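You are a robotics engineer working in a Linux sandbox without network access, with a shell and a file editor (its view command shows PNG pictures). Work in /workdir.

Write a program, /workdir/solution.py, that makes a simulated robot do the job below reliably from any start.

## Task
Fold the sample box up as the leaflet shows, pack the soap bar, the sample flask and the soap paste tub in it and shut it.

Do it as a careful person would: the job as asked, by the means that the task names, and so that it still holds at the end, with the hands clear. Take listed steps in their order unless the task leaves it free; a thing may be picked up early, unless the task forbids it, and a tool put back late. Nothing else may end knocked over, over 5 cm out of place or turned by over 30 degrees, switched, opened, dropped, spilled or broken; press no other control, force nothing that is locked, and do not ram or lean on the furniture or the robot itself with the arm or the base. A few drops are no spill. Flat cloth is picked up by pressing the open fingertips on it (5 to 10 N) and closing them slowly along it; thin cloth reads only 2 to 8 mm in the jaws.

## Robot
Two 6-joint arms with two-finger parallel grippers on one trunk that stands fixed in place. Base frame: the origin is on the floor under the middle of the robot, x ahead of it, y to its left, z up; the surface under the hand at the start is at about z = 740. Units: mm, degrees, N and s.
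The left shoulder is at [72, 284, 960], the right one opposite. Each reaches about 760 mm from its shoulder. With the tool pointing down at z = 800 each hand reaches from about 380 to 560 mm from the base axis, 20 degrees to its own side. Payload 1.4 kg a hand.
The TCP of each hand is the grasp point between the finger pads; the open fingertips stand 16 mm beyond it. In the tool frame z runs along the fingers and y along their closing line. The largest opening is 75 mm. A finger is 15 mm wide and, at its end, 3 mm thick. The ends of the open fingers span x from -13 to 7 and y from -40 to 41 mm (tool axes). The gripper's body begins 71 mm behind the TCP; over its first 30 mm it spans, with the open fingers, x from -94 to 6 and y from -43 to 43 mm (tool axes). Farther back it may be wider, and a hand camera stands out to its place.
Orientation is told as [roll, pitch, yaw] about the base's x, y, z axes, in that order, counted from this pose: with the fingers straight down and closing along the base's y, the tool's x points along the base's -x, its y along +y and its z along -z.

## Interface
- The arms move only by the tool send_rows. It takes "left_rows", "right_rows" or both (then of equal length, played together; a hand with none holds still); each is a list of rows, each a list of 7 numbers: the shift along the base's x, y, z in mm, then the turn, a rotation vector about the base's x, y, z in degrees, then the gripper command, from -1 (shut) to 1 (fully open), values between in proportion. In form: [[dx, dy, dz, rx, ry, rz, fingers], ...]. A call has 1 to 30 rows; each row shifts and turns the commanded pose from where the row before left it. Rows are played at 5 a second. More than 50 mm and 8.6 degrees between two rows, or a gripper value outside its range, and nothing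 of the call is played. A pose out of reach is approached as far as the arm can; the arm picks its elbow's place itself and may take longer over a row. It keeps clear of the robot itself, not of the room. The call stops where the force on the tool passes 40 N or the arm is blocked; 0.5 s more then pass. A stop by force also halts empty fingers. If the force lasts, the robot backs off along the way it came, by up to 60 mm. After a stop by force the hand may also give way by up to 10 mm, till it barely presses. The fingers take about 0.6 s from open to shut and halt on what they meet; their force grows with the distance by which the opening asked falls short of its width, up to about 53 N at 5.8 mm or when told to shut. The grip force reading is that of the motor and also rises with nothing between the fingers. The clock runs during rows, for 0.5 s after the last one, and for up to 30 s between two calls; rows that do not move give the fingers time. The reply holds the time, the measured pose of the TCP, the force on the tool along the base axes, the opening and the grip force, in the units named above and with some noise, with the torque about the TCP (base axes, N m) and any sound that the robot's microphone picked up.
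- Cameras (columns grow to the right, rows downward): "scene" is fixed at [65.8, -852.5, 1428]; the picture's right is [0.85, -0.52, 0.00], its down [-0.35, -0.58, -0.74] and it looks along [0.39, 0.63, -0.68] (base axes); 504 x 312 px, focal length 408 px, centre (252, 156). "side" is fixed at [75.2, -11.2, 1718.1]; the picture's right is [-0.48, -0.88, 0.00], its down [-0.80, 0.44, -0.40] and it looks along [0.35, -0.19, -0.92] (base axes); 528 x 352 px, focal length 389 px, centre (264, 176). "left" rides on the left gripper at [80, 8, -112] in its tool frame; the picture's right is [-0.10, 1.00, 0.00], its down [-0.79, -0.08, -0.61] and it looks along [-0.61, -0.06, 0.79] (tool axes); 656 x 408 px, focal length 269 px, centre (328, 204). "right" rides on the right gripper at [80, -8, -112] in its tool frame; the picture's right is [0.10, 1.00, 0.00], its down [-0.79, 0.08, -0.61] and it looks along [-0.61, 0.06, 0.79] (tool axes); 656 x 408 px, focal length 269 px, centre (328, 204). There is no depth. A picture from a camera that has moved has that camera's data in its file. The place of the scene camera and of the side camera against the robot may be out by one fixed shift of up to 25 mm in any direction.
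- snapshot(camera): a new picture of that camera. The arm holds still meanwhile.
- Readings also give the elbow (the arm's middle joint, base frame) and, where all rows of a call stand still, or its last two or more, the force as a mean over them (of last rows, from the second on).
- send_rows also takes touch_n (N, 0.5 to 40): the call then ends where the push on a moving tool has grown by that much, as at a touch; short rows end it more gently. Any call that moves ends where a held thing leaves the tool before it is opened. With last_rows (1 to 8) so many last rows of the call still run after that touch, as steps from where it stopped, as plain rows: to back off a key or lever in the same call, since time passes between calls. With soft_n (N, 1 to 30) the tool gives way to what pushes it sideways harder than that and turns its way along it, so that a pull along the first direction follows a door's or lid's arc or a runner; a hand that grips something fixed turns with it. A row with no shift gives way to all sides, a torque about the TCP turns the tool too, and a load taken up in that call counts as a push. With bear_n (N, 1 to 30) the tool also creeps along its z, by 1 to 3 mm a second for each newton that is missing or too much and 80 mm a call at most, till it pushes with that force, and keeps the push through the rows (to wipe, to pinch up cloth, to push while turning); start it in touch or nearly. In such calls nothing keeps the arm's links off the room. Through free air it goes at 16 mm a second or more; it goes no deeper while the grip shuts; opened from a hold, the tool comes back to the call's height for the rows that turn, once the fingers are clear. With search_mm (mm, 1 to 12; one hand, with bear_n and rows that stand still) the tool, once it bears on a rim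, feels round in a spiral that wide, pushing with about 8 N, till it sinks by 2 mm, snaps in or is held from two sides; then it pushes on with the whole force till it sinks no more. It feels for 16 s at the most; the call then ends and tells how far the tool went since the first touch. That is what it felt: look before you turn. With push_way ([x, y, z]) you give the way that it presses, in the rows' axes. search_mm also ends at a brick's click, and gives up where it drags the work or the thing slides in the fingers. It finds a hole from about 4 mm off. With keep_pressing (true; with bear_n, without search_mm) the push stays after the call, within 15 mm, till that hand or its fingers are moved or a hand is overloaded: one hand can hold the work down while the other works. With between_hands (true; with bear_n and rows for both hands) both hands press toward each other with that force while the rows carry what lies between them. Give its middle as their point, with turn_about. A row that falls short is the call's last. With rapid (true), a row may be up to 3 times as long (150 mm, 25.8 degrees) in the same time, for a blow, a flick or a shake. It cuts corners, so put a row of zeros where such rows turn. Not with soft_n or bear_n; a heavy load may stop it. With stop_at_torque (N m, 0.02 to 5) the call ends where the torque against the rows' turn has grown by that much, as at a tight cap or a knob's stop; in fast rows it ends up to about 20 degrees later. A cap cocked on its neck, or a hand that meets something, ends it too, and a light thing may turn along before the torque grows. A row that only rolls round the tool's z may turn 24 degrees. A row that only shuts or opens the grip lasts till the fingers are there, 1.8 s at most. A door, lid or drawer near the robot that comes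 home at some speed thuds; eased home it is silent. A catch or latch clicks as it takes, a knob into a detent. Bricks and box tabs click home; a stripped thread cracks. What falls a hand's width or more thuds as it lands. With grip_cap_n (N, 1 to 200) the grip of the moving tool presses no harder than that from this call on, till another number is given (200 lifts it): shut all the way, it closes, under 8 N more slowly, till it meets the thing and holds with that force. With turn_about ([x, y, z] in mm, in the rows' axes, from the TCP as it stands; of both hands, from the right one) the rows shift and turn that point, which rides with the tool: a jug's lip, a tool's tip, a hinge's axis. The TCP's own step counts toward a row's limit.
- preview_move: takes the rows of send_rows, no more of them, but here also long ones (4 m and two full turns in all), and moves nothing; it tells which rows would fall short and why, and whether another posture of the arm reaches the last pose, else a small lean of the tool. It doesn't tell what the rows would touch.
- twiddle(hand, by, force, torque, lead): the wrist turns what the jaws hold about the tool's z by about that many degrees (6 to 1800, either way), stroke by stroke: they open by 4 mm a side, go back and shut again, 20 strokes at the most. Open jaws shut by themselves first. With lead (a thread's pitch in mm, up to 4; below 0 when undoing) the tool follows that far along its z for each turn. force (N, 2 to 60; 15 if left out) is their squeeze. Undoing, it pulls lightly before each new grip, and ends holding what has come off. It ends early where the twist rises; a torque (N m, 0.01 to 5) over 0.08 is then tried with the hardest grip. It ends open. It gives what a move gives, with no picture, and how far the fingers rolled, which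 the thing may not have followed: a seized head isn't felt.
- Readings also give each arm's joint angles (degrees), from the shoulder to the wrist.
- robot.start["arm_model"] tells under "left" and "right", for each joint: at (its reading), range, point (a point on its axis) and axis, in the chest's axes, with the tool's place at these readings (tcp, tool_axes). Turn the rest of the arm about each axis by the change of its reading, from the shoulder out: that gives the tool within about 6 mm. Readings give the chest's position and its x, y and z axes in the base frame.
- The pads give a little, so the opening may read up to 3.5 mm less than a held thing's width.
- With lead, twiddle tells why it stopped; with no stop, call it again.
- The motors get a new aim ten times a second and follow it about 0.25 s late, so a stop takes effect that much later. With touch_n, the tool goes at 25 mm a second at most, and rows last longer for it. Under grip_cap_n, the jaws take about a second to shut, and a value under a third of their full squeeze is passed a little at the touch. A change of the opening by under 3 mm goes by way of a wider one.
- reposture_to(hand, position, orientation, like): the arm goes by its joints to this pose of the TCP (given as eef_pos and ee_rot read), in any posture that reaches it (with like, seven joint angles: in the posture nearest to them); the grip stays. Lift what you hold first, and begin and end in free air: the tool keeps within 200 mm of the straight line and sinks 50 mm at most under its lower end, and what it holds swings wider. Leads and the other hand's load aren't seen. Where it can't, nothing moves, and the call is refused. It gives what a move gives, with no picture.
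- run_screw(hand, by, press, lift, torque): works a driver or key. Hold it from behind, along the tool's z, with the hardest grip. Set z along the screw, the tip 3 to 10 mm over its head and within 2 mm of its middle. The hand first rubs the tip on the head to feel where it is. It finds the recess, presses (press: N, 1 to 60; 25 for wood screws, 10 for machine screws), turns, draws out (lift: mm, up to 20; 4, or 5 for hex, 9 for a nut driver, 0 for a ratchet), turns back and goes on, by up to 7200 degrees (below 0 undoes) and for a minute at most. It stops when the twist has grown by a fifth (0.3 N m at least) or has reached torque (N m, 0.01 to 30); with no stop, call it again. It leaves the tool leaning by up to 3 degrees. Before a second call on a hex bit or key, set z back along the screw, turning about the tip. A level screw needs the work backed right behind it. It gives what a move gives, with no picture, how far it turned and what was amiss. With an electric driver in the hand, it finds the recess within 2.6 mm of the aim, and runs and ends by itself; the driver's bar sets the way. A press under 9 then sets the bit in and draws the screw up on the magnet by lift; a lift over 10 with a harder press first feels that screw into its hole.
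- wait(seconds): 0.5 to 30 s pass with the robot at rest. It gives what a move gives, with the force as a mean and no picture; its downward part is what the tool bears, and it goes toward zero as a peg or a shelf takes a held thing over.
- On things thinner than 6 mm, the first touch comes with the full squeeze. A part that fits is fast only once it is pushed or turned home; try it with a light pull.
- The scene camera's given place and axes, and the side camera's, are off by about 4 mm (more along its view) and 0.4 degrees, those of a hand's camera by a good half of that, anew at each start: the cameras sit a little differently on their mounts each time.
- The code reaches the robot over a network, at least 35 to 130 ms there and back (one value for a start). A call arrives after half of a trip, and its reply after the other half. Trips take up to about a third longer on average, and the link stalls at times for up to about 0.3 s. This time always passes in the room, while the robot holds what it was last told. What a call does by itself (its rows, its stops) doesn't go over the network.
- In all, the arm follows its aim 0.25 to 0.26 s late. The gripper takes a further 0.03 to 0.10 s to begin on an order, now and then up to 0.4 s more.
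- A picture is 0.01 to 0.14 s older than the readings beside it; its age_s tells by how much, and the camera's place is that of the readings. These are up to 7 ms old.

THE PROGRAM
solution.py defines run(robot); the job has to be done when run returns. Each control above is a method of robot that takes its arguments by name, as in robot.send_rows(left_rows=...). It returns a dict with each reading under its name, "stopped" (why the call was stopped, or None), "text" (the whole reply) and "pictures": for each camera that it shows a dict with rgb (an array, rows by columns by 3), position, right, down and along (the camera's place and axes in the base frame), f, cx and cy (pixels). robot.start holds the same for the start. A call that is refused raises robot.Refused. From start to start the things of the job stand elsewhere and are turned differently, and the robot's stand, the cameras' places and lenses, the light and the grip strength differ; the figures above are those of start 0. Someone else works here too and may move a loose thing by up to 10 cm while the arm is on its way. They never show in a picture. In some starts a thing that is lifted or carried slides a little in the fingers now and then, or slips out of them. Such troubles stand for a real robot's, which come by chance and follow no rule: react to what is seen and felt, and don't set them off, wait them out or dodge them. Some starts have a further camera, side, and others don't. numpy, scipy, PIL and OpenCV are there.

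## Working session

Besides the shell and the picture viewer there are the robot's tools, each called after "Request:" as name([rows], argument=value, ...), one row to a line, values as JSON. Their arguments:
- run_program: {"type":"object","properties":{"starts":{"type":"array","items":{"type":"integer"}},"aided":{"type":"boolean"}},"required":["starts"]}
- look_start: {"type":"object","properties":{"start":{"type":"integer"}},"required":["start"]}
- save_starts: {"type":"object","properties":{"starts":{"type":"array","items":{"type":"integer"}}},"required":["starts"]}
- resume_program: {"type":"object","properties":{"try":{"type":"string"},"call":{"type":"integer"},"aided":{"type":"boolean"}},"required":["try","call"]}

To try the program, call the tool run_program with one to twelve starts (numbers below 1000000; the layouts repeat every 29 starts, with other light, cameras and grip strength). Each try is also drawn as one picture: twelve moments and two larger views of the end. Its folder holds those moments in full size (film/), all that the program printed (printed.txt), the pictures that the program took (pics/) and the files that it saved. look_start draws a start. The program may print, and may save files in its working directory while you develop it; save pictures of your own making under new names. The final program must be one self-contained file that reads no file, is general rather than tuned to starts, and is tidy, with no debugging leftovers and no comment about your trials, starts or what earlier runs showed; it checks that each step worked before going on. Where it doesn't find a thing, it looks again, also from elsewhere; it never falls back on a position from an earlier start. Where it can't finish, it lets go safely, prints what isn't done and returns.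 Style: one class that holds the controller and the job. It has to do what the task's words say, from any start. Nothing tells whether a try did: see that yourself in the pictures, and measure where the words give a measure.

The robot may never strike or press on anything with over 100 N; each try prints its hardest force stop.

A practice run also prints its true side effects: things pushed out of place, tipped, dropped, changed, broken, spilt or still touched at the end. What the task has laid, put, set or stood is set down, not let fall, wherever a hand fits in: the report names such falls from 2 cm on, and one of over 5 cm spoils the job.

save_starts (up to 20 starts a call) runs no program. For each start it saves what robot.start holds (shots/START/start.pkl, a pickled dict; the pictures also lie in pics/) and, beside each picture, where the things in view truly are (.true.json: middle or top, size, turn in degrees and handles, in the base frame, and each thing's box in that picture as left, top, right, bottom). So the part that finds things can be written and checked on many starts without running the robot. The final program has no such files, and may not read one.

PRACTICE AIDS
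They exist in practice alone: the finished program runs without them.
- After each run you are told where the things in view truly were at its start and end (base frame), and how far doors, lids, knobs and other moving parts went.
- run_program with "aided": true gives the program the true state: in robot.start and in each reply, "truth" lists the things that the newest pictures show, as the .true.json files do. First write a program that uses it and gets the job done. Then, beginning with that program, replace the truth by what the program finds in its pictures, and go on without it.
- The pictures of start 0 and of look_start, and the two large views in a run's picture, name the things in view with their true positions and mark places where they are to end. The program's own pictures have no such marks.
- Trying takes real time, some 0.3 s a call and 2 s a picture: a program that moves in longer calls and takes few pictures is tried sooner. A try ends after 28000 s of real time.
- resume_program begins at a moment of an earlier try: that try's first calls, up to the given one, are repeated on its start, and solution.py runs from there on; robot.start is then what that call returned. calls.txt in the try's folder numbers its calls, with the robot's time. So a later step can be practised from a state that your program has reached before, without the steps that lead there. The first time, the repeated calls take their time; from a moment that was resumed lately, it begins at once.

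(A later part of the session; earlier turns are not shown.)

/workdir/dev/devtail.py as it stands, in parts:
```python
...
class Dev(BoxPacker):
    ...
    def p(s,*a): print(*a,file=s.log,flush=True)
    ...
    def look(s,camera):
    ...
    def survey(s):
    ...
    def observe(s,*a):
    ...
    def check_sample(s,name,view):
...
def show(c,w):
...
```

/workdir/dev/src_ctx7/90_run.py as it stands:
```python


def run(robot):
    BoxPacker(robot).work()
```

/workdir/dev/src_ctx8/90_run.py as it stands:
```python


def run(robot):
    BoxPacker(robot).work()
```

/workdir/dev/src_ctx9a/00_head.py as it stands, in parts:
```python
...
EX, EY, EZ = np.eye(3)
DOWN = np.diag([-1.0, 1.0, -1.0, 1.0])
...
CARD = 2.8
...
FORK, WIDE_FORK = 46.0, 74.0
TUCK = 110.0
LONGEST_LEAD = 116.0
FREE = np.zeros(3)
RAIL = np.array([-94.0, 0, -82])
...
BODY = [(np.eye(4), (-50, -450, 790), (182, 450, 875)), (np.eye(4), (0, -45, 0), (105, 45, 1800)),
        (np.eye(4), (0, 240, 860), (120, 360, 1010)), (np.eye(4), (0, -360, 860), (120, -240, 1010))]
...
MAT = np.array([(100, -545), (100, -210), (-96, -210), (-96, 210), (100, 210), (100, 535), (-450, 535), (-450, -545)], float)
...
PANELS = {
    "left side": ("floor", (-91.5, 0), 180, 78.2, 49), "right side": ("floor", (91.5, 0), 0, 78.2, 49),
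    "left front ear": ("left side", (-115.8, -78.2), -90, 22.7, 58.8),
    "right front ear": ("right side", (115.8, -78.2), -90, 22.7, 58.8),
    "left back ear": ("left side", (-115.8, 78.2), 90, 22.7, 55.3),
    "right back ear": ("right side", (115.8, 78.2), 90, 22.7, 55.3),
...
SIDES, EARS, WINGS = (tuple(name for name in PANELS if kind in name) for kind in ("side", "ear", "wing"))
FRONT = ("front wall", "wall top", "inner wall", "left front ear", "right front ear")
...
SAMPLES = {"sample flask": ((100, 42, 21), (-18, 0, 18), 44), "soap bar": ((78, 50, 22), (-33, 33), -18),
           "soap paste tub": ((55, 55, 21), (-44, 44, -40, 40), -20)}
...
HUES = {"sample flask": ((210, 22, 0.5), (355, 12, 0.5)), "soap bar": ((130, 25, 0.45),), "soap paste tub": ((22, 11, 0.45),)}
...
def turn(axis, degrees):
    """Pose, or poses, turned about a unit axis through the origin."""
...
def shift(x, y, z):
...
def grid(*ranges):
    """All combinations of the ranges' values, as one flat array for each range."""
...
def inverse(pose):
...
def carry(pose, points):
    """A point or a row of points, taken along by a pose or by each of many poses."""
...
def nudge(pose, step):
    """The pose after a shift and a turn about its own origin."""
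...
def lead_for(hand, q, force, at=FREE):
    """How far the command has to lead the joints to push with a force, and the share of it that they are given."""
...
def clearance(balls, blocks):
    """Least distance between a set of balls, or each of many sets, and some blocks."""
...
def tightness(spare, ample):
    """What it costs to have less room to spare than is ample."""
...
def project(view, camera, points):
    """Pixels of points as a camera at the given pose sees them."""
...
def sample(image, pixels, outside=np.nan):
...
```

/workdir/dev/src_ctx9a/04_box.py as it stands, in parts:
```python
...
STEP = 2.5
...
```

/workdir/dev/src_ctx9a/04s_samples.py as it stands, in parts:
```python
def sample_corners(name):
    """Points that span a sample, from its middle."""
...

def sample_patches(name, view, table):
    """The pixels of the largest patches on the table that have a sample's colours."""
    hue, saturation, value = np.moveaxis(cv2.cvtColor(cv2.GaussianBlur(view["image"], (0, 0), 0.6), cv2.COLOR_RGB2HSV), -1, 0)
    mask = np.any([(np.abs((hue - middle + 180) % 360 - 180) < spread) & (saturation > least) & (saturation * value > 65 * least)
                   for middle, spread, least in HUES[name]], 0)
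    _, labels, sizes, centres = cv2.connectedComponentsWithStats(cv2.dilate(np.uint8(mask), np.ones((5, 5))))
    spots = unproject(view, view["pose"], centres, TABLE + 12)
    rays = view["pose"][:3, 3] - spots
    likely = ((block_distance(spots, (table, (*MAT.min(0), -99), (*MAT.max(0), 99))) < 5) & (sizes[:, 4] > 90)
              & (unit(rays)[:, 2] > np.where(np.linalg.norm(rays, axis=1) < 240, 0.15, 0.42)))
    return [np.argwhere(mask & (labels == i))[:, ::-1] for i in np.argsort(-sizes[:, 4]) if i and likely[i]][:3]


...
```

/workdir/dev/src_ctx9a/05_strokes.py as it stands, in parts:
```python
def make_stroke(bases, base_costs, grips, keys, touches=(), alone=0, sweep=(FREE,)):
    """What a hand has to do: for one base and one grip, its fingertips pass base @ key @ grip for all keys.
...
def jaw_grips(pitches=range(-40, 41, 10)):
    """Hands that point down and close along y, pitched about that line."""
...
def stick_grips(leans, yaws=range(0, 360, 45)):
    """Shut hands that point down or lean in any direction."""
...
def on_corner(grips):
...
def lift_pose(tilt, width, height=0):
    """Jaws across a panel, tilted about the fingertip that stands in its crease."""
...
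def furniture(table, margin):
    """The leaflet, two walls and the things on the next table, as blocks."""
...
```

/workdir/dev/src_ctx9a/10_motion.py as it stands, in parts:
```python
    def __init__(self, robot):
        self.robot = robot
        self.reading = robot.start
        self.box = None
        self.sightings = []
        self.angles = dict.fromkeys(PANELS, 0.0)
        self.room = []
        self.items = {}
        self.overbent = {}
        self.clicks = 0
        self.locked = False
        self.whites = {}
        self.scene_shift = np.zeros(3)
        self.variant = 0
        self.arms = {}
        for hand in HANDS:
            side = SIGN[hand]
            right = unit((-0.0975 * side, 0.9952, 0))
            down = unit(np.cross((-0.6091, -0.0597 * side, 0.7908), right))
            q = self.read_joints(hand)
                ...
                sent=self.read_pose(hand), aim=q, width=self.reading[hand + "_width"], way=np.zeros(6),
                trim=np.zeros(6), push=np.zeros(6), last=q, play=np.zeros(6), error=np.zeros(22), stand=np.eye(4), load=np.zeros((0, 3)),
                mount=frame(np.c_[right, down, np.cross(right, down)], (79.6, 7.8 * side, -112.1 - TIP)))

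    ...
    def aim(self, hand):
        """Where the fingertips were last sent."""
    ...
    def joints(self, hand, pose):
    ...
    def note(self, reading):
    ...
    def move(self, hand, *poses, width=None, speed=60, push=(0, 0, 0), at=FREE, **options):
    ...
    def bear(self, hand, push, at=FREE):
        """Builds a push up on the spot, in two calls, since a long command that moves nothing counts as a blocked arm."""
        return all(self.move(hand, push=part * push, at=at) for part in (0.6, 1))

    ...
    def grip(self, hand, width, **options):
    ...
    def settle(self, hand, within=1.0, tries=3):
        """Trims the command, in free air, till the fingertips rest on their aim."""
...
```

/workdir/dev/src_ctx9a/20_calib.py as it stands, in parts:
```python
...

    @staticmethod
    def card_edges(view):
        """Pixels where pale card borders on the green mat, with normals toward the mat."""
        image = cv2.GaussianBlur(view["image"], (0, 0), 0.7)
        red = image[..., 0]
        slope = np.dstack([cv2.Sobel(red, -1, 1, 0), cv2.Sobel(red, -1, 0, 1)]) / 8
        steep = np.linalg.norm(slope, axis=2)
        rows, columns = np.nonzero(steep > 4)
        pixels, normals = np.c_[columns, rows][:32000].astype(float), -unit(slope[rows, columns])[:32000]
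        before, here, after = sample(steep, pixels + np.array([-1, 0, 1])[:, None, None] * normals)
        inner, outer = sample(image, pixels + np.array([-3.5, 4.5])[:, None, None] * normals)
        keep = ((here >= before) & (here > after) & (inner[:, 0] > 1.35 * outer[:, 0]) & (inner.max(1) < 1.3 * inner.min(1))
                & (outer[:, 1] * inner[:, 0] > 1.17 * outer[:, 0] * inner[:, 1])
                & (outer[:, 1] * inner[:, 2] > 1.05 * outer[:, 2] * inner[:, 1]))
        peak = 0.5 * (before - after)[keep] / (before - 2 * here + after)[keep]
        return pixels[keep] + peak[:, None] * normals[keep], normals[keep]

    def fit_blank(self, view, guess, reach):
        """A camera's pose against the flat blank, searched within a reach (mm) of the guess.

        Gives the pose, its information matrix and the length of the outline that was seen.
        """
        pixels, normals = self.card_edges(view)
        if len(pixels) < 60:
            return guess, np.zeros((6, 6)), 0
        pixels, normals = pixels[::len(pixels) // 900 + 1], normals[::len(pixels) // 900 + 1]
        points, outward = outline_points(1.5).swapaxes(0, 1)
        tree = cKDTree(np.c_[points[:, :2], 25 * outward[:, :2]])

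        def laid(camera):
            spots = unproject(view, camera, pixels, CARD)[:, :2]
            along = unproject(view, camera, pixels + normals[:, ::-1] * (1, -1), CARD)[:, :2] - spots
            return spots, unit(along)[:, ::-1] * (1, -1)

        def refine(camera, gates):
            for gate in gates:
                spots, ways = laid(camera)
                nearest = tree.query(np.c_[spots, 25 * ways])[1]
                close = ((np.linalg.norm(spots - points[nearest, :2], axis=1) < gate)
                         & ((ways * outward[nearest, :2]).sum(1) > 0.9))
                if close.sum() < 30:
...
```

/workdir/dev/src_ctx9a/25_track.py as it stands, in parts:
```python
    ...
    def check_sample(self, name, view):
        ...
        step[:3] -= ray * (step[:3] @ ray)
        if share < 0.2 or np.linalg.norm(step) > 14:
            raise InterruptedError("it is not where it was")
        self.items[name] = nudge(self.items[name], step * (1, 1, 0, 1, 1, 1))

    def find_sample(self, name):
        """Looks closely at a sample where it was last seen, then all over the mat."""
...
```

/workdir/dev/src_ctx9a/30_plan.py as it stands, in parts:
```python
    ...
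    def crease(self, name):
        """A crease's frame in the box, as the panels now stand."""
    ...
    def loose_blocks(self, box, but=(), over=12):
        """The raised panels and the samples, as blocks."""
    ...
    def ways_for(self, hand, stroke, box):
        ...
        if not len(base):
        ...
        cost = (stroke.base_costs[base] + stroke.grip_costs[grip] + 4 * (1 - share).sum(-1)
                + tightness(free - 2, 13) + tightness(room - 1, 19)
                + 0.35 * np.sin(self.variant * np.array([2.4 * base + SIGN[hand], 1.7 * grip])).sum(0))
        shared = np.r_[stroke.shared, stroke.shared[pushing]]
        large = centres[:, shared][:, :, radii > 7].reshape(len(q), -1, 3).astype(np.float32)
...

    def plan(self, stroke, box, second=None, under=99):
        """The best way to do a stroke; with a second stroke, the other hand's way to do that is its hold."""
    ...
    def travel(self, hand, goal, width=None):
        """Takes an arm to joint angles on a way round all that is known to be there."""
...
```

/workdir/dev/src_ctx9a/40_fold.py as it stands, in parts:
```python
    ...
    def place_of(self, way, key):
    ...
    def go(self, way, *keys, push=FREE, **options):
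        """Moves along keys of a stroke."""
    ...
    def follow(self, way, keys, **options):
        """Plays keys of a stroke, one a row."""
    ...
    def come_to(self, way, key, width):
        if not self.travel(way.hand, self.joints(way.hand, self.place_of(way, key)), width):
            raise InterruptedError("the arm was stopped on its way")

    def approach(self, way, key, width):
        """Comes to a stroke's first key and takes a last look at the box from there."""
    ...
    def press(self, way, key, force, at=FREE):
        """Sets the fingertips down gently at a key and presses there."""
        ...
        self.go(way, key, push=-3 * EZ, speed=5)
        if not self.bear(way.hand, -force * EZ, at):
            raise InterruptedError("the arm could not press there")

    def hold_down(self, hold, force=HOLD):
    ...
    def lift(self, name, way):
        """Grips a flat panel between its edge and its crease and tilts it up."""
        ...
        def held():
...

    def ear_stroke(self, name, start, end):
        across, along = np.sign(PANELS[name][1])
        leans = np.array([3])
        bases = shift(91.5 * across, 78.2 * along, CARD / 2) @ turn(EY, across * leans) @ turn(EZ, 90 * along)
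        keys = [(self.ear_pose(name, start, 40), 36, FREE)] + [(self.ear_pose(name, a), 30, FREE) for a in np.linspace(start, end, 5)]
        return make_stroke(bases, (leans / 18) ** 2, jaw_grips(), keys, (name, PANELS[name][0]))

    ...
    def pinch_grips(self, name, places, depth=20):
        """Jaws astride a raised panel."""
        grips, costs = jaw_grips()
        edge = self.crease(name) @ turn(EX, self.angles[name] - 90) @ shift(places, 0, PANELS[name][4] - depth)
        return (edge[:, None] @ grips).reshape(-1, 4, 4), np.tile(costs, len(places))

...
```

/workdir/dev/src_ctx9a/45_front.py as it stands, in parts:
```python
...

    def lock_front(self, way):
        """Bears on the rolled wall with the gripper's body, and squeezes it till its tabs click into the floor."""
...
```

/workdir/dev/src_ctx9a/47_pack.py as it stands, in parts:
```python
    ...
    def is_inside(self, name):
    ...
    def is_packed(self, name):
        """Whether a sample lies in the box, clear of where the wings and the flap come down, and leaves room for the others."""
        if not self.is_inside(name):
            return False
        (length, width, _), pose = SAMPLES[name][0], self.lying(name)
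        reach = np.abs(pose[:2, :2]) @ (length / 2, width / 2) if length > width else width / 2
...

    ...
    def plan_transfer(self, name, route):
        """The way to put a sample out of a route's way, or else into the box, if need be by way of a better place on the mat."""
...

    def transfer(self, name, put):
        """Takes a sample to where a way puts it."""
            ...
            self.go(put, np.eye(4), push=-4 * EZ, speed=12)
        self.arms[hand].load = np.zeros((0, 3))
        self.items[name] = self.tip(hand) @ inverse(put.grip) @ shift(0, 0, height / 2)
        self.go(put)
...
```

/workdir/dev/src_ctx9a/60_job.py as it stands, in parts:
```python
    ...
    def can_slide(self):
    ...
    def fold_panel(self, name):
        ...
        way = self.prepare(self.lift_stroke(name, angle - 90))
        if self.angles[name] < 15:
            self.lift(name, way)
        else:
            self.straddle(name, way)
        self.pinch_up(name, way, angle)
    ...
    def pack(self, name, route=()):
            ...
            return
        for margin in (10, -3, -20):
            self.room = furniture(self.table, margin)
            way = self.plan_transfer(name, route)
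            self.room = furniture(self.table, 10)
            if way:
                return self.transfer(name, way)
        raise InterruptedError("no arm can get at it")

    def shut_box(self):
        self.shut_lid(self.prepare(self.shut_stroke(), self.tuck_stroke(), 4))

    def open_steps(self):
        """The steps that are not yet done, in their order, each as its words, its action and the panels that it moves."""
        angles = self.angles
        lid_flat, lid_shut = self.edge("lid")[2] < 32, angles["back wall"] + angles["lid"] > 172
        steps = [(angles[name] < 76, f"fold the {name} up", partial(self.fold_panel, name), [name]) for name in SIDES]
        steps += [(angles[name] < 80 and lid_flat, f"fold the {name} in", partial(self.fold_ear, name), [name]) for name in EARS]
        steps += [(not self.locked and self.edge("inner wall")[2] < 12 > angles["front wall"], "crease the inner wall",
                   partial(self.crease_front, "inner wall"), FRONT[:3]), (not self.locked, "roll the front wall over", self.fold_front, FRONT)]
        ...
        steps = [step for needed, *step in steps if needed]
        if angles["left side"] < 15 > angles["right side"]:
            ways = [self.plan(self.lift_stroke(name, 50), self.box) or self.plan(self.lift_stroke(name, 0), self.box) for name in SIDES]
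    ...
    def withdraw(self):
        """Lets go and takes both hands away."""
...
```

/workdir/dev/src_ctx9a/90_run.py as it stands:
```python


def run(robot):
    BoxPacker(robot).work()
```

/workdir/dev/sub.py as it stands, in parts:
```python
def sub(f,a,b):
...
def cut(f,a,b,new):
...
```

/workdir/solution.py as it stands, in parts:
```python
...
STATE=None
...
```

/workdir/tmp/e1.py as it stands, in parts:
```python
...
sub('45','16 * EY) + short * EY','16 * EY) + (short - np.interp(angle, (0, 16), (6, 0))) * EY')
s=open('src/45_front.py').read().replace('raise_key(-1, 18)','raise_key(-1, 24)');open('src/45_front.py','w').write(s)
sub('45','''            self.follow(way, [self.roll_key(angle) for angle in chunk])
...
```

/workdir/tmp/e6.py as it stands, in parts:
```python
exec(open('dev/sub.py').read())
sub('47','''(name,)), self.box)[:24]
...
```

```bash
cd /workdir; grep -h "vis.* obs" runs/087*/log.txt | sed 's/  */ /g' | awk '{ if ($0 ~ /=|\] [a-z]/) print }' | cut -c1-130 | head -70; grep -h "vis.* obs" runs/087*/log.txt | wc -l
```

```text
 vis obs 3s [ 0.5 1.6 -0.1] bar[-11. -5. 0.]
 vis obs 3s [ 0.9 -1.3 -0.3] bar[-11. -5. 0.]
 vis obs 3s [ 1.2 -1.2 0.1] bar[-11. -5. 0.]
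 vis obs 3s [1.3 0.3 0.1] bar[-11. -5. 0.]
 vis obs 3s [1.6 1.8 0.1] Rs=86(83) bar[-11. -5. 0.]
 vis obs 3s [ 0.7 2.8 -0.7] bar[-11. -5. 0.]
 vis obs 7s [-2.1 0.5 -0.6] fw=3(-0) iw=11(19)
 vis obs 3s [-0.1 0.5 -0. ] iw=12(19)
 vis obs 4s [-0.2 -1.3 0.3] flap=67(60)
 vis obs 3s [-1.5 -0.2 -0.5] bar[ 43. -11. 0.]
 vis obs 3s [-1.7 -0.4 -0.5] flap=57(60)
 vis obs 39s [ 1.8 -0.1 -0.1] bar[-6. 9. 0.] tub[-7. 9. 0.] ask[-8. 5. 0.]
 vis obs 6s [0.5 2. 0. ] bar[-6. 9. 0.] tub[-7. 9. 0.] ask[-8. 5. 0.]
 vis obs 6s [ 1.5 1.1 -0.2] bar[-6. 9. 0.] tub[-7. 9. 0.] ask[-8. 5. 0.]
 vis obs 25s [-1. 1. 0.5] bar[-6. 9. 0.] tub[-7. 9. 0.] ask[-8. 5. 0.]
 vis obs 7s [0.1 3.8 0.2] bar[-6. 9. 0.] tub[-7. 9. 0.] ask[-8. 5. 0.]
 vis obs 17s [ 0.7 2.4 -0. ] bar[-6. 9. 0.] tub[-7. 9. 0.] ask[-8. 5. 0.]
 vis obs 29s [1.1 3.3 0. ] bar[-6. 9. 0.] tub[-7. 9. 0.] ask[-8. 5. 0.]
 vis obs 7s [0.4 3.4 0.2] bar[-6. 9. 0.] tub[-7. 9. 0.] ask[-8. 5. 0.]
 vis obs 8s [0.5 3.8 0.2] bar[-6. 9. 0.] tub[-7. 9. 0.] ask[-8. 5. 0.]
 vis obs 7s [2.4 0.5 0.4] bar[-6. 9. 0.] tub[-7. 9. 0.] ask[-8. 5. 0.]
 vis obs 7s [3.1 1.8 0.3] bar[-6. 9. 0.] tub[-7. 9. 0.] ask[-8. 5. 0.]
 vis obs 7s [3.1 1.6 0.3] bar[-6. 9. 0.] tub[-7. 9. 0.] ask[-8. 5. 0.]
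 vis obs 8s [3.5 1.4 0.3] Rs=79(76) bar[-6. 9. 0.] tub[-7. 9. 0.] ask[-8. 5. 0.]
 vis obs 8s [2.6 1.2 0.2] bar[-6. 9. 0.] tub[-7. 9. 0.] ask[-8. 5. 0.]
 vis obs 5s [-0.4 0.5 0.8] Lfe=93(89)
 vis obs 5s [-1.4 4. 0.3] Ls=87(83)
 vis obs 6s [-2.3 0.5 1. ] Lfe=93(89)
 vis obs 6s [-3.8 2.5 0.5] Rw=7(0)
 vis obs 8s [-3.3 1.8 0.9] Rw=4(0)
 vis obs 8s [-3.7 2.2 0.8] iw=26(30) Rw=4(0)
 vis obs 6s [-0.9 0.2 0.8] Rs=84(81) iw=19(30)
 vis obs 8s [-4.4 1.5 0.8] Rw=3(0)
 vis obs 2s [ 2.9 2.2 -1. ] Rs=1(7)
 vis obs 2s [-0.4 3.2 -0.3] Lw=1(9)
 vis obs 3s [-0.8 1.9 -0.8] flap=-2(1)
 vis obs 3s [-0.9 2.9 -0.6] flap=63(60)
 vis obs 4s [-1.5 1.3 -0.5] flap=63(59)
 vis obs 5s [ 0.7 4.6 -0.3] bw=94(88)
!! vision obs 4s [ 0.3 -1.5 0.3] fw=7(-0) iw=0(21)
 vis obs 6s [-0.4 1.9 0.8] fw=53(50)
 vis obs 3s [2.2 2. 0.4] Ls=87(83) Rs=86(83)
 vis obs 4s [ 1.4 0.4 -0.2] Rs=83(80)
 vis obs 4s [1.3 1.2 0.5] Rs=83(80)
 vis obs 3s [ 0.8 2.2 -0.3] Rs=86(83)
!! vision obs 8s [-0.4 0.2 -0.2] fw=6(-0) iw=0(20)
 vis obs 3s [0.6 0.4 0.3] Lw=96(92)
 vis obs 3s [2.4 0.8 0.8] flap=64(60)
 vis obs 3s [ 0.6 -2.4 0.7] flap=67(60)
 vis obs 8s [1.6 1.6 0.4] Rw=97(94)
 vis obs 4s [ 0.6 -1.1 0.2] flap=64(60) Rw=97(94)
 vis obs 5s [ 0.9 -0.9 0.2] flap=64(60)
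 vis obs 5s [ 0.8 -1.1 0.2] flap=64(60) Rw=97(94)
 vis obs 5s [ 0.6 -1.1 0.2] flap=64(60)
 vis obs 3s [ 2. -1.4 0.9] flap=64(60) Rw=97(94)
 vis obs 7s [ 2.3 -3.7 0.1] lid=91(94) Rw=96(91)
 vis obs 2s [ 0.8 -1.1 0.5] Rs=16(11)
 vis obs 3s [1.5 1.4 0.3] Rs=15(11)
 vis obs 2s [ 0.2 -0.7 0.5] Ls=78(83) Lfe=55(50)
 vis obs 2s [1.2 0. 0. ] Rs=76(72)
 vis obs 4s [1.2 0.8 0.4] Rs=81(78)
 vis obs 3s [1.6 0.4 0.6] Ls=73(78) Rs=82(78)
 vis obs 6s [-1.7 2.3 -0.4] Ls=86(83)
 vis obs 3s [-2.6 2.2 -0.3] Ls=86(83)
 vis obs 3s [-2.1 1.5 -0.3] Ls=86(83) Rs=86(83)
 vis obs 3s [-2.1 -0.9 -0.3] Rs=84(81)
 vis obs 4s [-1.6 -0.3 0.4] iw=15(21)
 vis obs 6s [2.2 0.6 0.2] Lw=5(0)
 vis obs 4s [0.4 0.6 0.3] Lw=5(0)
 vis obs 3s [ 2.1 -1.4 -0.3] Lw=8(0)
280
```

```bash
cd /workdir; cat dev/sub.py; cat > tmp/e.py <<'E'
exec(open('dev/sub.py').read())
s=open('src/45_front.py').read()
i=s.index('    def lock_front')
new='''    @staticmethod
    def raise_key(angle):
        """A key with a fingertip under the inner wall, pushing the front wall up to an angle."""
        edge = carry(turn(EX, angle) @ shift(0, 49.1, 0) @ turn(EX, np.interp(angle, (0, 10), (30, 40))), (0, 52.6, -4.5))
        tip = edge - carry(turn(EX, max(72, angle + 40)), np.interp(angle, (4, 40, 88), (16, 25, 21)) * EY)
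        tip = np.maximum(tip - np.interp(angle, (0, 16), (6, 0)) * EY, (0, -99, 3))
        push = carry(turn(EX, np.interp(angle, (30, 88), (55, 120))), np.interp(angle, (-1, 12, 40, 60), (0, 4.5, 3.2, 2.8)) * EZ)
        width = np.interp(angle, (35, 80), (0, 50))
        return shift(*tip) @ turn(EX, -np.interp(angle, (5, 40), (27, 35))) @ shift(0, width / 2, 0), width, push

    @staticmethod
    def hook_key(angle):
        """A key with the fingers astride the corner of front wall and inner wall, pushing it up to an angle."""
        tip = carry(turn(EX, angle), (0, np.interp(angle, (50, 86), (42, 38)), -2))
        return shift(*tip) @ turn(EX, -45) @ shift(0, -17, 0), 34, carry(turn(EX, angle + 15), angle / 35 * EZ)

    @staticmethod
    def roll_key(angle):
        """A key with the inner fingertip rolling the inner wall over while the other comes to back the front wall."""
        tilt, width, inward, down = (np.interp(angle, (40, 55, 75, 100, 130), values) for values in (
            (35, 35, 30, 18, 8), (50, 48, 41, 34, 27), (2.8, 3, 2.4, 1.8, 2), (2, 5, 7, 8.5, 10)))
        tip = carry(shift(0, 1.5, 55.6) @ turn(EX, angle), (0, 2.5, 27))
        return shift(*tip) @ turn(EX, -tilt) @ shift(0, width / 2, 0), width, (0, -inward, -down)

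    def raise_keys(self):
        """The keys that push the front wall up from where it stands, after one at which the fingers are still clear of it."""
        wall = self.angles["front wall"]
        low = wall < 15 or sum(self.angles[name] for name in FRONT[:3]) < 75
        keys = list(map(self.raise_key, range(-1, 90, 2)) if low else map(self.hook_key, np.linspace(wall - 5, 86, 32)))
        return [(shift(0, 24 if low else 50, 0) @ keys[0][0], keys[0][1], FREE), *keys]

    def roll_stroke(self):
        """Jaws near one end of the front wall, with the gripper's body over the other end, where it comes down at last."""
        clear, *keys = self.raise_keys()
        keys = [(shift(0, 0, 25) @ clear[0], *clear[1:]), clear, keys[8], keys[30], self.roll_key(50), self.roll_key(95),
                (shift(0, -3.4, 15), 26, -10 * EZ), (shift(0, -3.4, 8), 12, -15 * EZ), (shift(0, -3.4, 66), 30, FREE)]
        place, pitch, flip = grid((-45, -65), range(-20, 11, 10), (0, 180))
        pitches = np.where(np.arange(len(keys)) < len(keys) - 2, pitch[:, None], 20)
        grips = (turn(EZ, flip) @ shift(place, 0, 1))[:, None] @ turn(EY, pitches) @ DOWN
        return make_stroke([self.crease("front wall")], [0], (grips, (pitch / 30) ** 2 + (place / 100) ** 2), keys, FRONT + SIDES)

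    def roll_front(self, way):
        """Pushes the front wall up, rolls the inner wall over the ears and pinches both together."""
        (clear, width, _), *keys = self.raise_keys()
        self.approach(way, shift(0, 0, 25) @ clear, width)
        self.go(way, clear, speed=40)
        self.settle(way.hand, 2)
        self.go(way, keys[0][0], speed=25)
        self.follow(way, keys)
        hook = np.clip(self.angles["wall top"] + self.angles["inner wall"], 40, 80)
        for chunk in np.array_split(np.linspace(hook, 130, 30), 3):
            if abs((self.tip(way.hand) - self.aim(way.hand))[2, 3]) > 20:
                raise InterruptedError("the fingers slipped off the inner wall")
            self.follow(way, [self.roll_key(angle) for angle in chunk])
        keys = [(shift(0, y, z) @ turn(EX, tilt), 0, -10 * EZ) for y, z, tilt in np.linspace((-8, 30, -6), (-3.4, 22, 0), 5)]
        self.follow(way, keys, grip_cap_n=30)
        self.grip(way.hand, 0)
        self.grip(way.hand, 0, grip_cap_n=200)
        self.note(self.robot.wait(seconds=4))
        if not 6.5 < self.reading[way.hand + "_width"] < 12:
            raise InterruptedError("the inner wall did not come down")
        self.angles.update(dict.fromkeys(FRONT[:3], 90))

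'''
open('src/45_front.py','w').write(new+s[i:])
# ears
sub('40','''        leans = np.array([3])
        bases = shift(91.5 * across, 78.2 * along, CARD / 2) @ turn(EY, across * leans) @ turn(EZ, 90 * along)
''','''        base = shift(91.5 * across, 78.2 * along, CARD / 2) @ turn(EY, 3 * across) @ turn(EZ, 90 * along)
''')
sub('40','''        return make_stroke(bases, (leans / 18) ** 2, jaw_grips(), keys, (name, PANELS[name][0]))''',
'''        grips, costs = jaw_grips()
        wedged = (grips[:, 0, 0] > 0) & (grips[:, 0, 2] > (0.05 if end > 125 else 0.4 if end > 85 else 1))
        return make_stroke([base], [0], (grips[~wedged], costs[~wedged]), keys, (name, PANELS[name][0]))''')
sub('40','''    def ear_stroke(self, name, start, end):
''','''    def ear_stroke(self, name, start, end):
        """Jaws that turn an ear, held so that the fingers' broad end is not wedged between ear and side."""
''')
# bear
sub('10','''        """Builds a push up on the spot, in two calls, since a long command that moves nothing counts as a blocked arm."""
        return all(self.move(hand, push=part * push, at=at) for part in (0.6, 1))''',
'''        """Builds a push up on the spot, in several calls, since a long command that moves nothing counts as a blocked arm."""
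        _, share = lead_for(hand, self.arms[hand].aim, push, at)
        return all(self.move(hand, push=part, at=at) for part in np.linspace(self.arms[hand].push[:3], share * push, 5)[1:])''')
# order of the sides
sub('60','''        if angles["left side"] < 15 > angles["right side"]:''','''        if not self.can_slide():''')
sub('60','''        if self.angles[name] < 15:
            self.lift''','''        if self.angles[name] < 19:
            self.lift''')
# creased flag
sub('60','''(not self.locked and self.edge("inner wall")[2] < 12 > angles["front wall"], "crease the inner wall",''',
'''(not self.locked and self.edge("inner wall")[2] < (6 if self.creased else 16), "crease the inner wall",''')
sub('60','''        self.lift(name, way)
        self.go(way, lift_pose(0, 56, 40), width=60)''','''        self.lift(name, way)
        self.creased = True
        self.go(way, lift_pose(0, 56, 40), width=60)''')
sub('10','''        self.locked = False
''','''        self.creased = self.locked = False
        self.fallen = set()
''')
sub('10','''load=np.zeros((0, 3)),
''','''load=np.zeros((0, 3)), misses=[],
''')
# postures that failed
sub('40','''        if not self.travel(way.hand, self.joints(way.hand, self.place_of(way, key)), width):
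            raise''','''        goal = self.joints(way.hand, self.place_of(way, key))
        if not self.travel(way.hand, goal, width):
            self.arms[way.hand].misses.append(goal)
            raise''')
sub('40','''        if not self.bear(way.hand, -force * EZ, at):
''','''        if not self.bear(way.hand, -force * EZ, at):
            self.arms[way.hand].misses.append(self.arms[way.hand].aim)
''')
sub('30','''                + tightness(free - 2, 13) + tightness(room - 1, 19)
''','''                + tightness(free - 2, 13) + tightness(room - 1, 19)
                + sum(1.5 * (np.abs(q - miss)[..., :5].max(-1).min(-1) < 20) for miss in self.arms[hand].misses)
''')
E
python3 tmp/e.py; grep -n "def __init__" -A3 src/*.py | head; sed -n 45,200p src/20_calib.py
```

```text
def sub(f,a,b):
    f='/workdir/'+(f if '/' in f else __import__('glob').glob('src/'+f+'*',root_dir='/workdir')[0])
    s=open(f).read();assert s.count(a)==1,(f,s.count(a),a);open(f,'w').write(s.replace(a,b))
def cut(f,a,b,new):
    f=f if '/' in f else __import__('glob').glob('/workdir/src/'+f+'*')[0];s=open(f).read();i=s.index(a);j=s.index(b,i) if b else len(s);open(f,'w').write(s[:i]+new+s[j:])
src/10_motion.py:1:    def __init__(self, robot):
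src/10_motion.py-2-        self.robot = robot
src/10_motion.py-3-        self.reading = robot.start
src/10_motion.py-4-        self.box = None

    @staticmethod
    def card_edges(view):
        """Pixels where pale card borders on the green mat, with normals toward the mat."""
        image = cv2.GaussianBlur(view["image"], (0, 0), 0.7)
        red = image[..., 0]
        slope = np.dstack([cv2.Sobel(red, -1, 1, 0), cv2.Sobel(red, -1, 0, 1)]) / 8
        steep = np.linalg.norm(slope, axis=2)
        rows, columns = np.nonzero(steep > 4)
        pixels, normals = np.c_[columns, rows][:32000].astype(float), -unit(slope[rows, columns])[:32000]
        before, here, after = sample(steep, pixels + np.array([-1, 0, 1])[:, None, None] * normals)
        inner, outer = sample(image, pixels + np.array([-3.5, 4.5])[:, None, None] * normals)
        keep = ((here >= before) & (here > after) & (inner[:, 0] > 1.35 * outer[:, 0]) & (inner.max(1) < 1.3 * inner.min(1))
                & (outer[:, 1] * inner[:, 0] > 1.17 * outer[:, 0] * inner[:, 1])
                & (outer[:, 1] * inner[:, 2] > 1.05 * outer[:, 2] * inner[:, 1]))
        peak = 0.5 * (before - after)[keep] / (before - 2 * here + after)[keep]
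        return pixels[keep] + peak[:, None] * normals[keep], normals[keep]

    def fit_blank(self, view, guess, reach):
        """A camera's pose against the flat blank, searched within a reach (mm) of the guess.

        Gives the pose, its information matrix and the length of the outline that was seen.
        """
        pixels, normals = self.card_edges(view)
        if len(pixels) < 60:
            return guess, np.zeros((6, 6)), 0
        pixels, normals = pixels[::len(pixels) // 900 + 1], normals[::len(pixels) // 900 + 1]
        points, outward = outline_points(1.5).swapaxes(0, 1)
        tree = cKDTree(np.c_[points[:, :2], 25 * outward[:, :2]])

        def laid(camera):
            spots = unproject(view, camera, pixels, CARD)[:, :2]
            along = unproject(view, camera, pixels + normals[:, ::-1] * (1, -1), CARD)[:, :2] - spots
            return spots, unit(along)[:, ::-1] * (1, -1)

        def refine(camera, gates):
            for gate in gates:
                spots, ways = laid(camera)
                nearest = tree.query(np.c_[spots, 25 * ways])[1]
                close = ((np.linalg.norm(spots - points[nearest, :2], axis=1) < gate)
                         & ((ways * outward[nearest, :2]).sum(1) > 0.9))
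                if close.sum() < 30:
                    return camera, np.zeros((6, 6)), 0
                edge, out = points[nearest[close]], outward[nearest[close]]
                edge[:, 2] -= 0.8 * CARD * (((camera[:3, 3] - edge) * out).sum(1) > 0)
                across = unit(project(view, camera, edge + np.cross(EZ, out)) - project(view, camera, edge))[:, ::-1] * (1, -1)

                def misfit(step):
                    moved = nudge(camera, step)
                    return np.r_[((project(view, moved, edge) - pixels[close]) * across).sum(1),
                                 gap(guess, moved) * gate / (60, 60, 60, 15, 15, 15)]

                result = least_squares(misfit, np.zeros(6), loss="cauchy", f_scale=gate / 3, max_nfev=8)
                camera = nudge(camera, result.x)
            seen = 6 * len(np.unique(nearest[close][np.abs(result.fun[:-6]) < 1] // 4))
            return camera, result.jac[:-6].T @ result.jac[:-6] * 300 / close.sum(), seen

        spots, ways = (part[::4] for part in laid(guess))
        centre = np.r_[np.median(spots, 0), 0]
        offsets = np.mgrid[-reach:reach + 1:6, -reach:reach + 1:6].reshape(2, -1).T
        starts = []
        for yaw in np.arange(-(reach // 18), reach // 18 + 1) * 3:
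            spin = shift(*centre) @ turn(EZ, yaw) @ shift(*-centre)
            trial = spots @ spin[:2, :2].T + spin[:2, 3] + offsets[:, None]
            facing = np.broadcast_to(25 * ways @ spin[:2, :2].T, trial.shape)
            cost = np.minimum(tree.query(np.dstack([trial, facing]), distance_upper_bound=16)[0], 16).mean(1)
            starts.append((cost.min(), shift(*offsets[cost.argmin()], 0) @ spin @ guess))
        starts = [guess] + [pose for _, pose in sorted(starts, key=lambda start: start[0])[:3]]
        return max((refine(pose, (22, 14, 9, 5, 3, 2)) for pose in starts), key=lambda fit: fit[2])

    def sight_blank(self, hand, view, reach):
        """Adds a hand camera's sight of the flat blank to the calibration."""
        arm, q = self.arms[hand], self.read_joints(hand)
        camera, information, seen = self.fit_blank(view, inverse(self.box) @ self.tip(hand) @ arm.mount, reach)
        if seen > 250:
            spread = np.linalg.inv(information + 1e-6 * np.eye(6)) + np.diag([0.7, 0.7, 0.7, 0.15, 0.15, 0.15]) ** 2
            self.sightings.append(SimpleNamespace(hand=hand, q=q, terms=self.error_terms(hand, q, arm.play), camera=camera, view=view,
                                                  read=forward(hand, q)[:3, 3], weight=np.linalg.cholesky(np.linalg.inv(spread)).T))
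            self.calibrate()

    def calibrate(self):
        """Fits both arms' errors (joints, then stand) and the blank's place to all sightings."""
        usual = np.r_[np.zeros(6), 0.1, 0.1, 0.5, 0.5, 0.2, 0.13, 0.04, 0.04, 0.12, 0.08, np.zeros(6)]
        scatter = np.r_[0.6, 1.5, 1.5, 3, 2, 2, 0.1, 0.15, 0.3, 0.3, np.full(6, 0.05), 15, 15, 10, 0.5, 0.7, 0.5]
        middle = np.array([350.0, 0, 800])
        start = np.concatenate([self.arms[hand].error for hand in HANDS] + [self.box_state()[:3]])

        def stand(error):
            return nudge(shift(*middle), error[16:]) @ shift(*-middle)

        def misfit(x):
            errors = dict(zip(HANDS, x[:44].reshape(2, 22)))
            parts = [(errors[hand] - usual) / scatter for hand in HANDS]
            for s in self.sightings:
                tip = stand(errors[s.hand]) @ forward(s.hand, s.q + s.terms @ errors[s.hand][:16])
                camera = inverse(on_table(*x[44:])) @ tip @ self.arms[s.hand].mount
                parts += [s.weight @ gap(s.camera, camera), (tip[:3, 3] - s.read) / 15]
            return np.concatenate([*parts, (x - start)[44:] / 100])

        x = least_squares(misfit, start, loss="soft_l1", f_scale=2, max_nfev=10, x_scale="jac").x
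        for hand, error in zip(HANDS, x[:44].reshape(2, 22)):
            arm, before = self.arms[hand], self.true_joints(hand)
            arm.error, arm.stand = error, stand(error)
            arm.aim = arm.aim + self.true_joints(hand) - before
        self.box = on_table(*x[44:])

    def circle_blank(self, hand):
        """Shows the blank to a hand's camera in postures as unlike as can be."""
        ways = self.ways_for(hand, view_stroke((0, -10, 0), (220, 280)), self.box)
        ways, used = [way for way in ways if way.cost < ways[0].cost + 1.6], []
        way = max(ways, key=lambda way: way.grip[2, 3] - 40 * way.cost, default=None)
        for _ in ways[:6]:
            self.travel(hand, way.q[0])
            view = self.look(hand)
            if not used:
                self.find_mount(hand, [view, self.robot.start["pictures"][hand]])
            self.sight_blank(hand, view, 18 if any(s.hand == hand for s in self.sightings) else 54)
            used.append(way.q[0])
            way = max(ways, key=lambda way: np.linalg.norm((way.q - used) * (1, 1, 1, 1, 1.5, 0.7), axis=1).min())
        self.travel(hand, REST)

    def survey(self):
        """Finds the table and the blank, and calibrates both arms and the fixed camera on the blank while it lies still."""
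        first = self.look("scene")
        self.room = furniture(on_table(*find_table([first])), 35)
        for hand in HANDS:
            self.travel(hand, REST, 75)
        scenes = [first, self.look("scene")]
        self.table = on_table(*find_table(scenes))
        self.room = furniture(self.table, 35)
        for _ in range(3):
            self.box, self.sightings = on_table(*find_blank(scenes[-1:], self.table)), []
            before = self.fit_blank(scenes[-1], inverse(self.box) @ first["pose"], 18)[0]
            for hand in HANDS:
                self.circle_blank(hand)
            scenes.append(self.look("scene"))
            camera, _, seen = self.fit_blank(scenes[-1], before, 18)
            if seen > 150 and len(self.sightings) > 5 and np.linalg.norm(np.subtract(*(
                    project(first, pose, np.array([-150 * EY, 250 * EY])) for pose in (before, camera)))) < 4:
                break
        self.scene_shift = carry(self.box, 70 * EY) - carry(first["pose"] @ inverse(camera), 70 * EY)
        for view in scenes:
            view["pose"] = shift(*self.scene_shift) @ view["pose"]
        views = [dict(sighting.view, pose=self.box @ sighting.camera) for sighting in self.sightings] + scenes
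        self.table = on_table(*find_table(views))
        self.room = furniture(self.table, 10)
        for view in scenes:
            self.spot_samples(view)
        for name in SAMPLES:
            if name not in self.items:
                with suppress(InterruptedError):
                    self.find_sample(name)
```

```bash
cd /workdir; cat > tmp/e.py <<'E'
exec(open('dev/sub.py').read())
sub('47','''    def transfer(self, name, put):''','''    def drag_stroke(self, name):
        """Shut fingertips on top of a sample that draw it to a freer place within better reach."""
        length, _, height = SAMPLES[name][0]
        bases = shift(*carry(self.items[name], height / 2 * EZ)) @ turn(EZ, range(0, 360, 30))
        ends = carry(bases, [DRAG * EX])
        far = np.linalg.norm(ends[..., :2] - [(60, 300), (60, -300)], axis=-1).min(-1)
        room = np.minimum(clearance((ends, length / 4), BODY + self.room + self.loose_blocks(self.box, (name,), -9)),
                          carry(inverse(self.table), ends[:, 0])[:, 0] - MAT[:, 0].min() - 45)
        grips, costs = stick_grips((0, 30, 50, 60, 68), range(0, 360, 30))
        keys = [(shift(0, 0, 30), 0, FREE), (np.eye(4), 0, -5 * EZ), (shift(DRAG, 0, 0), 0, (3, 0, -5))]
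        return make_stroke(inverse(self.box) @ bases, np.maximum(far, 560) / 30 + tightness(room, 50), (on_corner(grips), costs), keys, (name,))

    def drag(self, name, way):
        self.come_to(way, way.keys[0], 0)
        self.check_sample(name, self.look(way.hand))
        self.press(way, way.keys[1], 5)
        self.go(way, way.keys[2], push=(3, 0, -5), speed=20)
        self.go(way)
        self.go(way, shift(0, 0, 30) @ way.keys[2])
        self.items[name] = shift(*DRAG * (self.box @ way.base)[:3, 0]) @ self.items[name]

    def transfer(self, name, put):''')
sub('00','''TUCK = 110.0
''','''TUCK = 110.0
DRAG = 75.0
''')
sub('47','''        self.arms[hand].load = np.zeros((0, 3))
        self.items[name] = self.tip''','''        self.fallen = self.fallen - {name} if held() else self.fallen | {name}
        self.arms[hand].load = np.zeros((0, 3))
        self.items[name] = self.tip''')
sub('47','''        if not self.is_inside(name):
            return False
''','''        if not self.is_inside(name) or name in self.fallen:
            return False
''')
sub('47','''"""Whether a sample lies in the box, clear''','''"""Whether a sample was set down in the box, clear''')
cut('60','''        for margin in (10, -3, -20):''','''    def shut_box''','''        way = self.plan_transfer(name, route)
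        if (not way or way.cost > 7) and not self.is_inside(name) and self.variant % 3 < 2:
            if drag := self.plan(self.drag_stroke(name), self.box):
                return self.drag(name, drag)
        for margin in (-3, -20):
            self.room = furniture(self.table, margin)
            way = way or self.plan_transfer(name, route)
        self.room = furniture(self.table, 10)
        if not way:
            self.fallen.discard(name)
            raise InterruptedError("no arm can get at it")
        self.transfer(name, way)

''')
# colour mask
sub('04s','''def sample_patches(name, view, table):
    """The pixels of the largest patches on the table that have a sample's colours."""
    hue, saturation, value = np.moveaxis(cv2.cvtColor(cv2.GaussianBlur(view["image"], (0, 0), 0.6), cv2.COLOR_RGB2HSV), -1, 0)
    mask = np.any([(np.abs((hue - middle + 180) % 360 - 180) < spread) & (saturation > least) & (saturation * value > 65 * least)
                   for middle, spread, least in HUES[name]], 0)
''','''def sample_mask(name, view):
    """Where a view has a sample's colours."""
    hue, saturation, value = np.moveaxis(cv2.cvtColor(cv2.GaussianBlur(view["image"], (0, 0), 0.6), cv2.COLOR_RGB2HSV), -1, 0)
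    return np.any([(np.abs((hue - middle + 180) % 360 - 180) < spread) & (saturation > least) & (saturation * value > 65 * least)
                   for middle, spread, least in HUES[name]], 0)


def sample_patches(name, view, table):
    """The pixels of the largest patches on the table that have a sample's colours."""
    mask = sample_mask(name, view)
''')
sub('25','''        if share < 0.2 or np.linalg.norm(step) > 14:
            raise InterruptedError("it is not where it was")
        self.items[name] = nudge(self.items[name], step * (1, 1, 0, 1, 1, 1))''',
'''        pixels = project(view, view["pose"], carry(self.items[name], 0.8 * sample_corners(name)))
        if share > 0.2 and np.linalg.norm(step) < 14:
            self.items[name] = nudge(self.items[name], step * (1, 1, 0, 1, 1, 1))
        elif sample(np.float32(sample_mask(name, view) | (view["covered"] > 0)), pixels, 1).mean() < 0.6:
            raise InterruptedError("it is not where it was")''')
E
python3 tmp/e.py
cat > dev/d1.py <<'E'
def run(robot):
    c=Dev(robot,STATE)
    c.survey();c.observe()
    far=lambda n:min(np.linalg.norm(c.items[n][:2,3]-(60,300*s)) for s in (1,-1))
    for n in sorted(c.items,key=far)[::-1]:
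        c.p('== STEP 1',n,far(n));c.find_sample(n)
        w=c.plan(c.drag_stroke(n),c.box)
        if w:
            show(c,w)
            try: c.drag(n,w)
            except InterruptedError as e: c.p('!!',e)
        c.withdraw()
E
python3 dev/build.py d1; (dev/fs 2 12 23 19 25 26 > tmp/fs.txt 2>&1 &)
```

```text
(no output)
```

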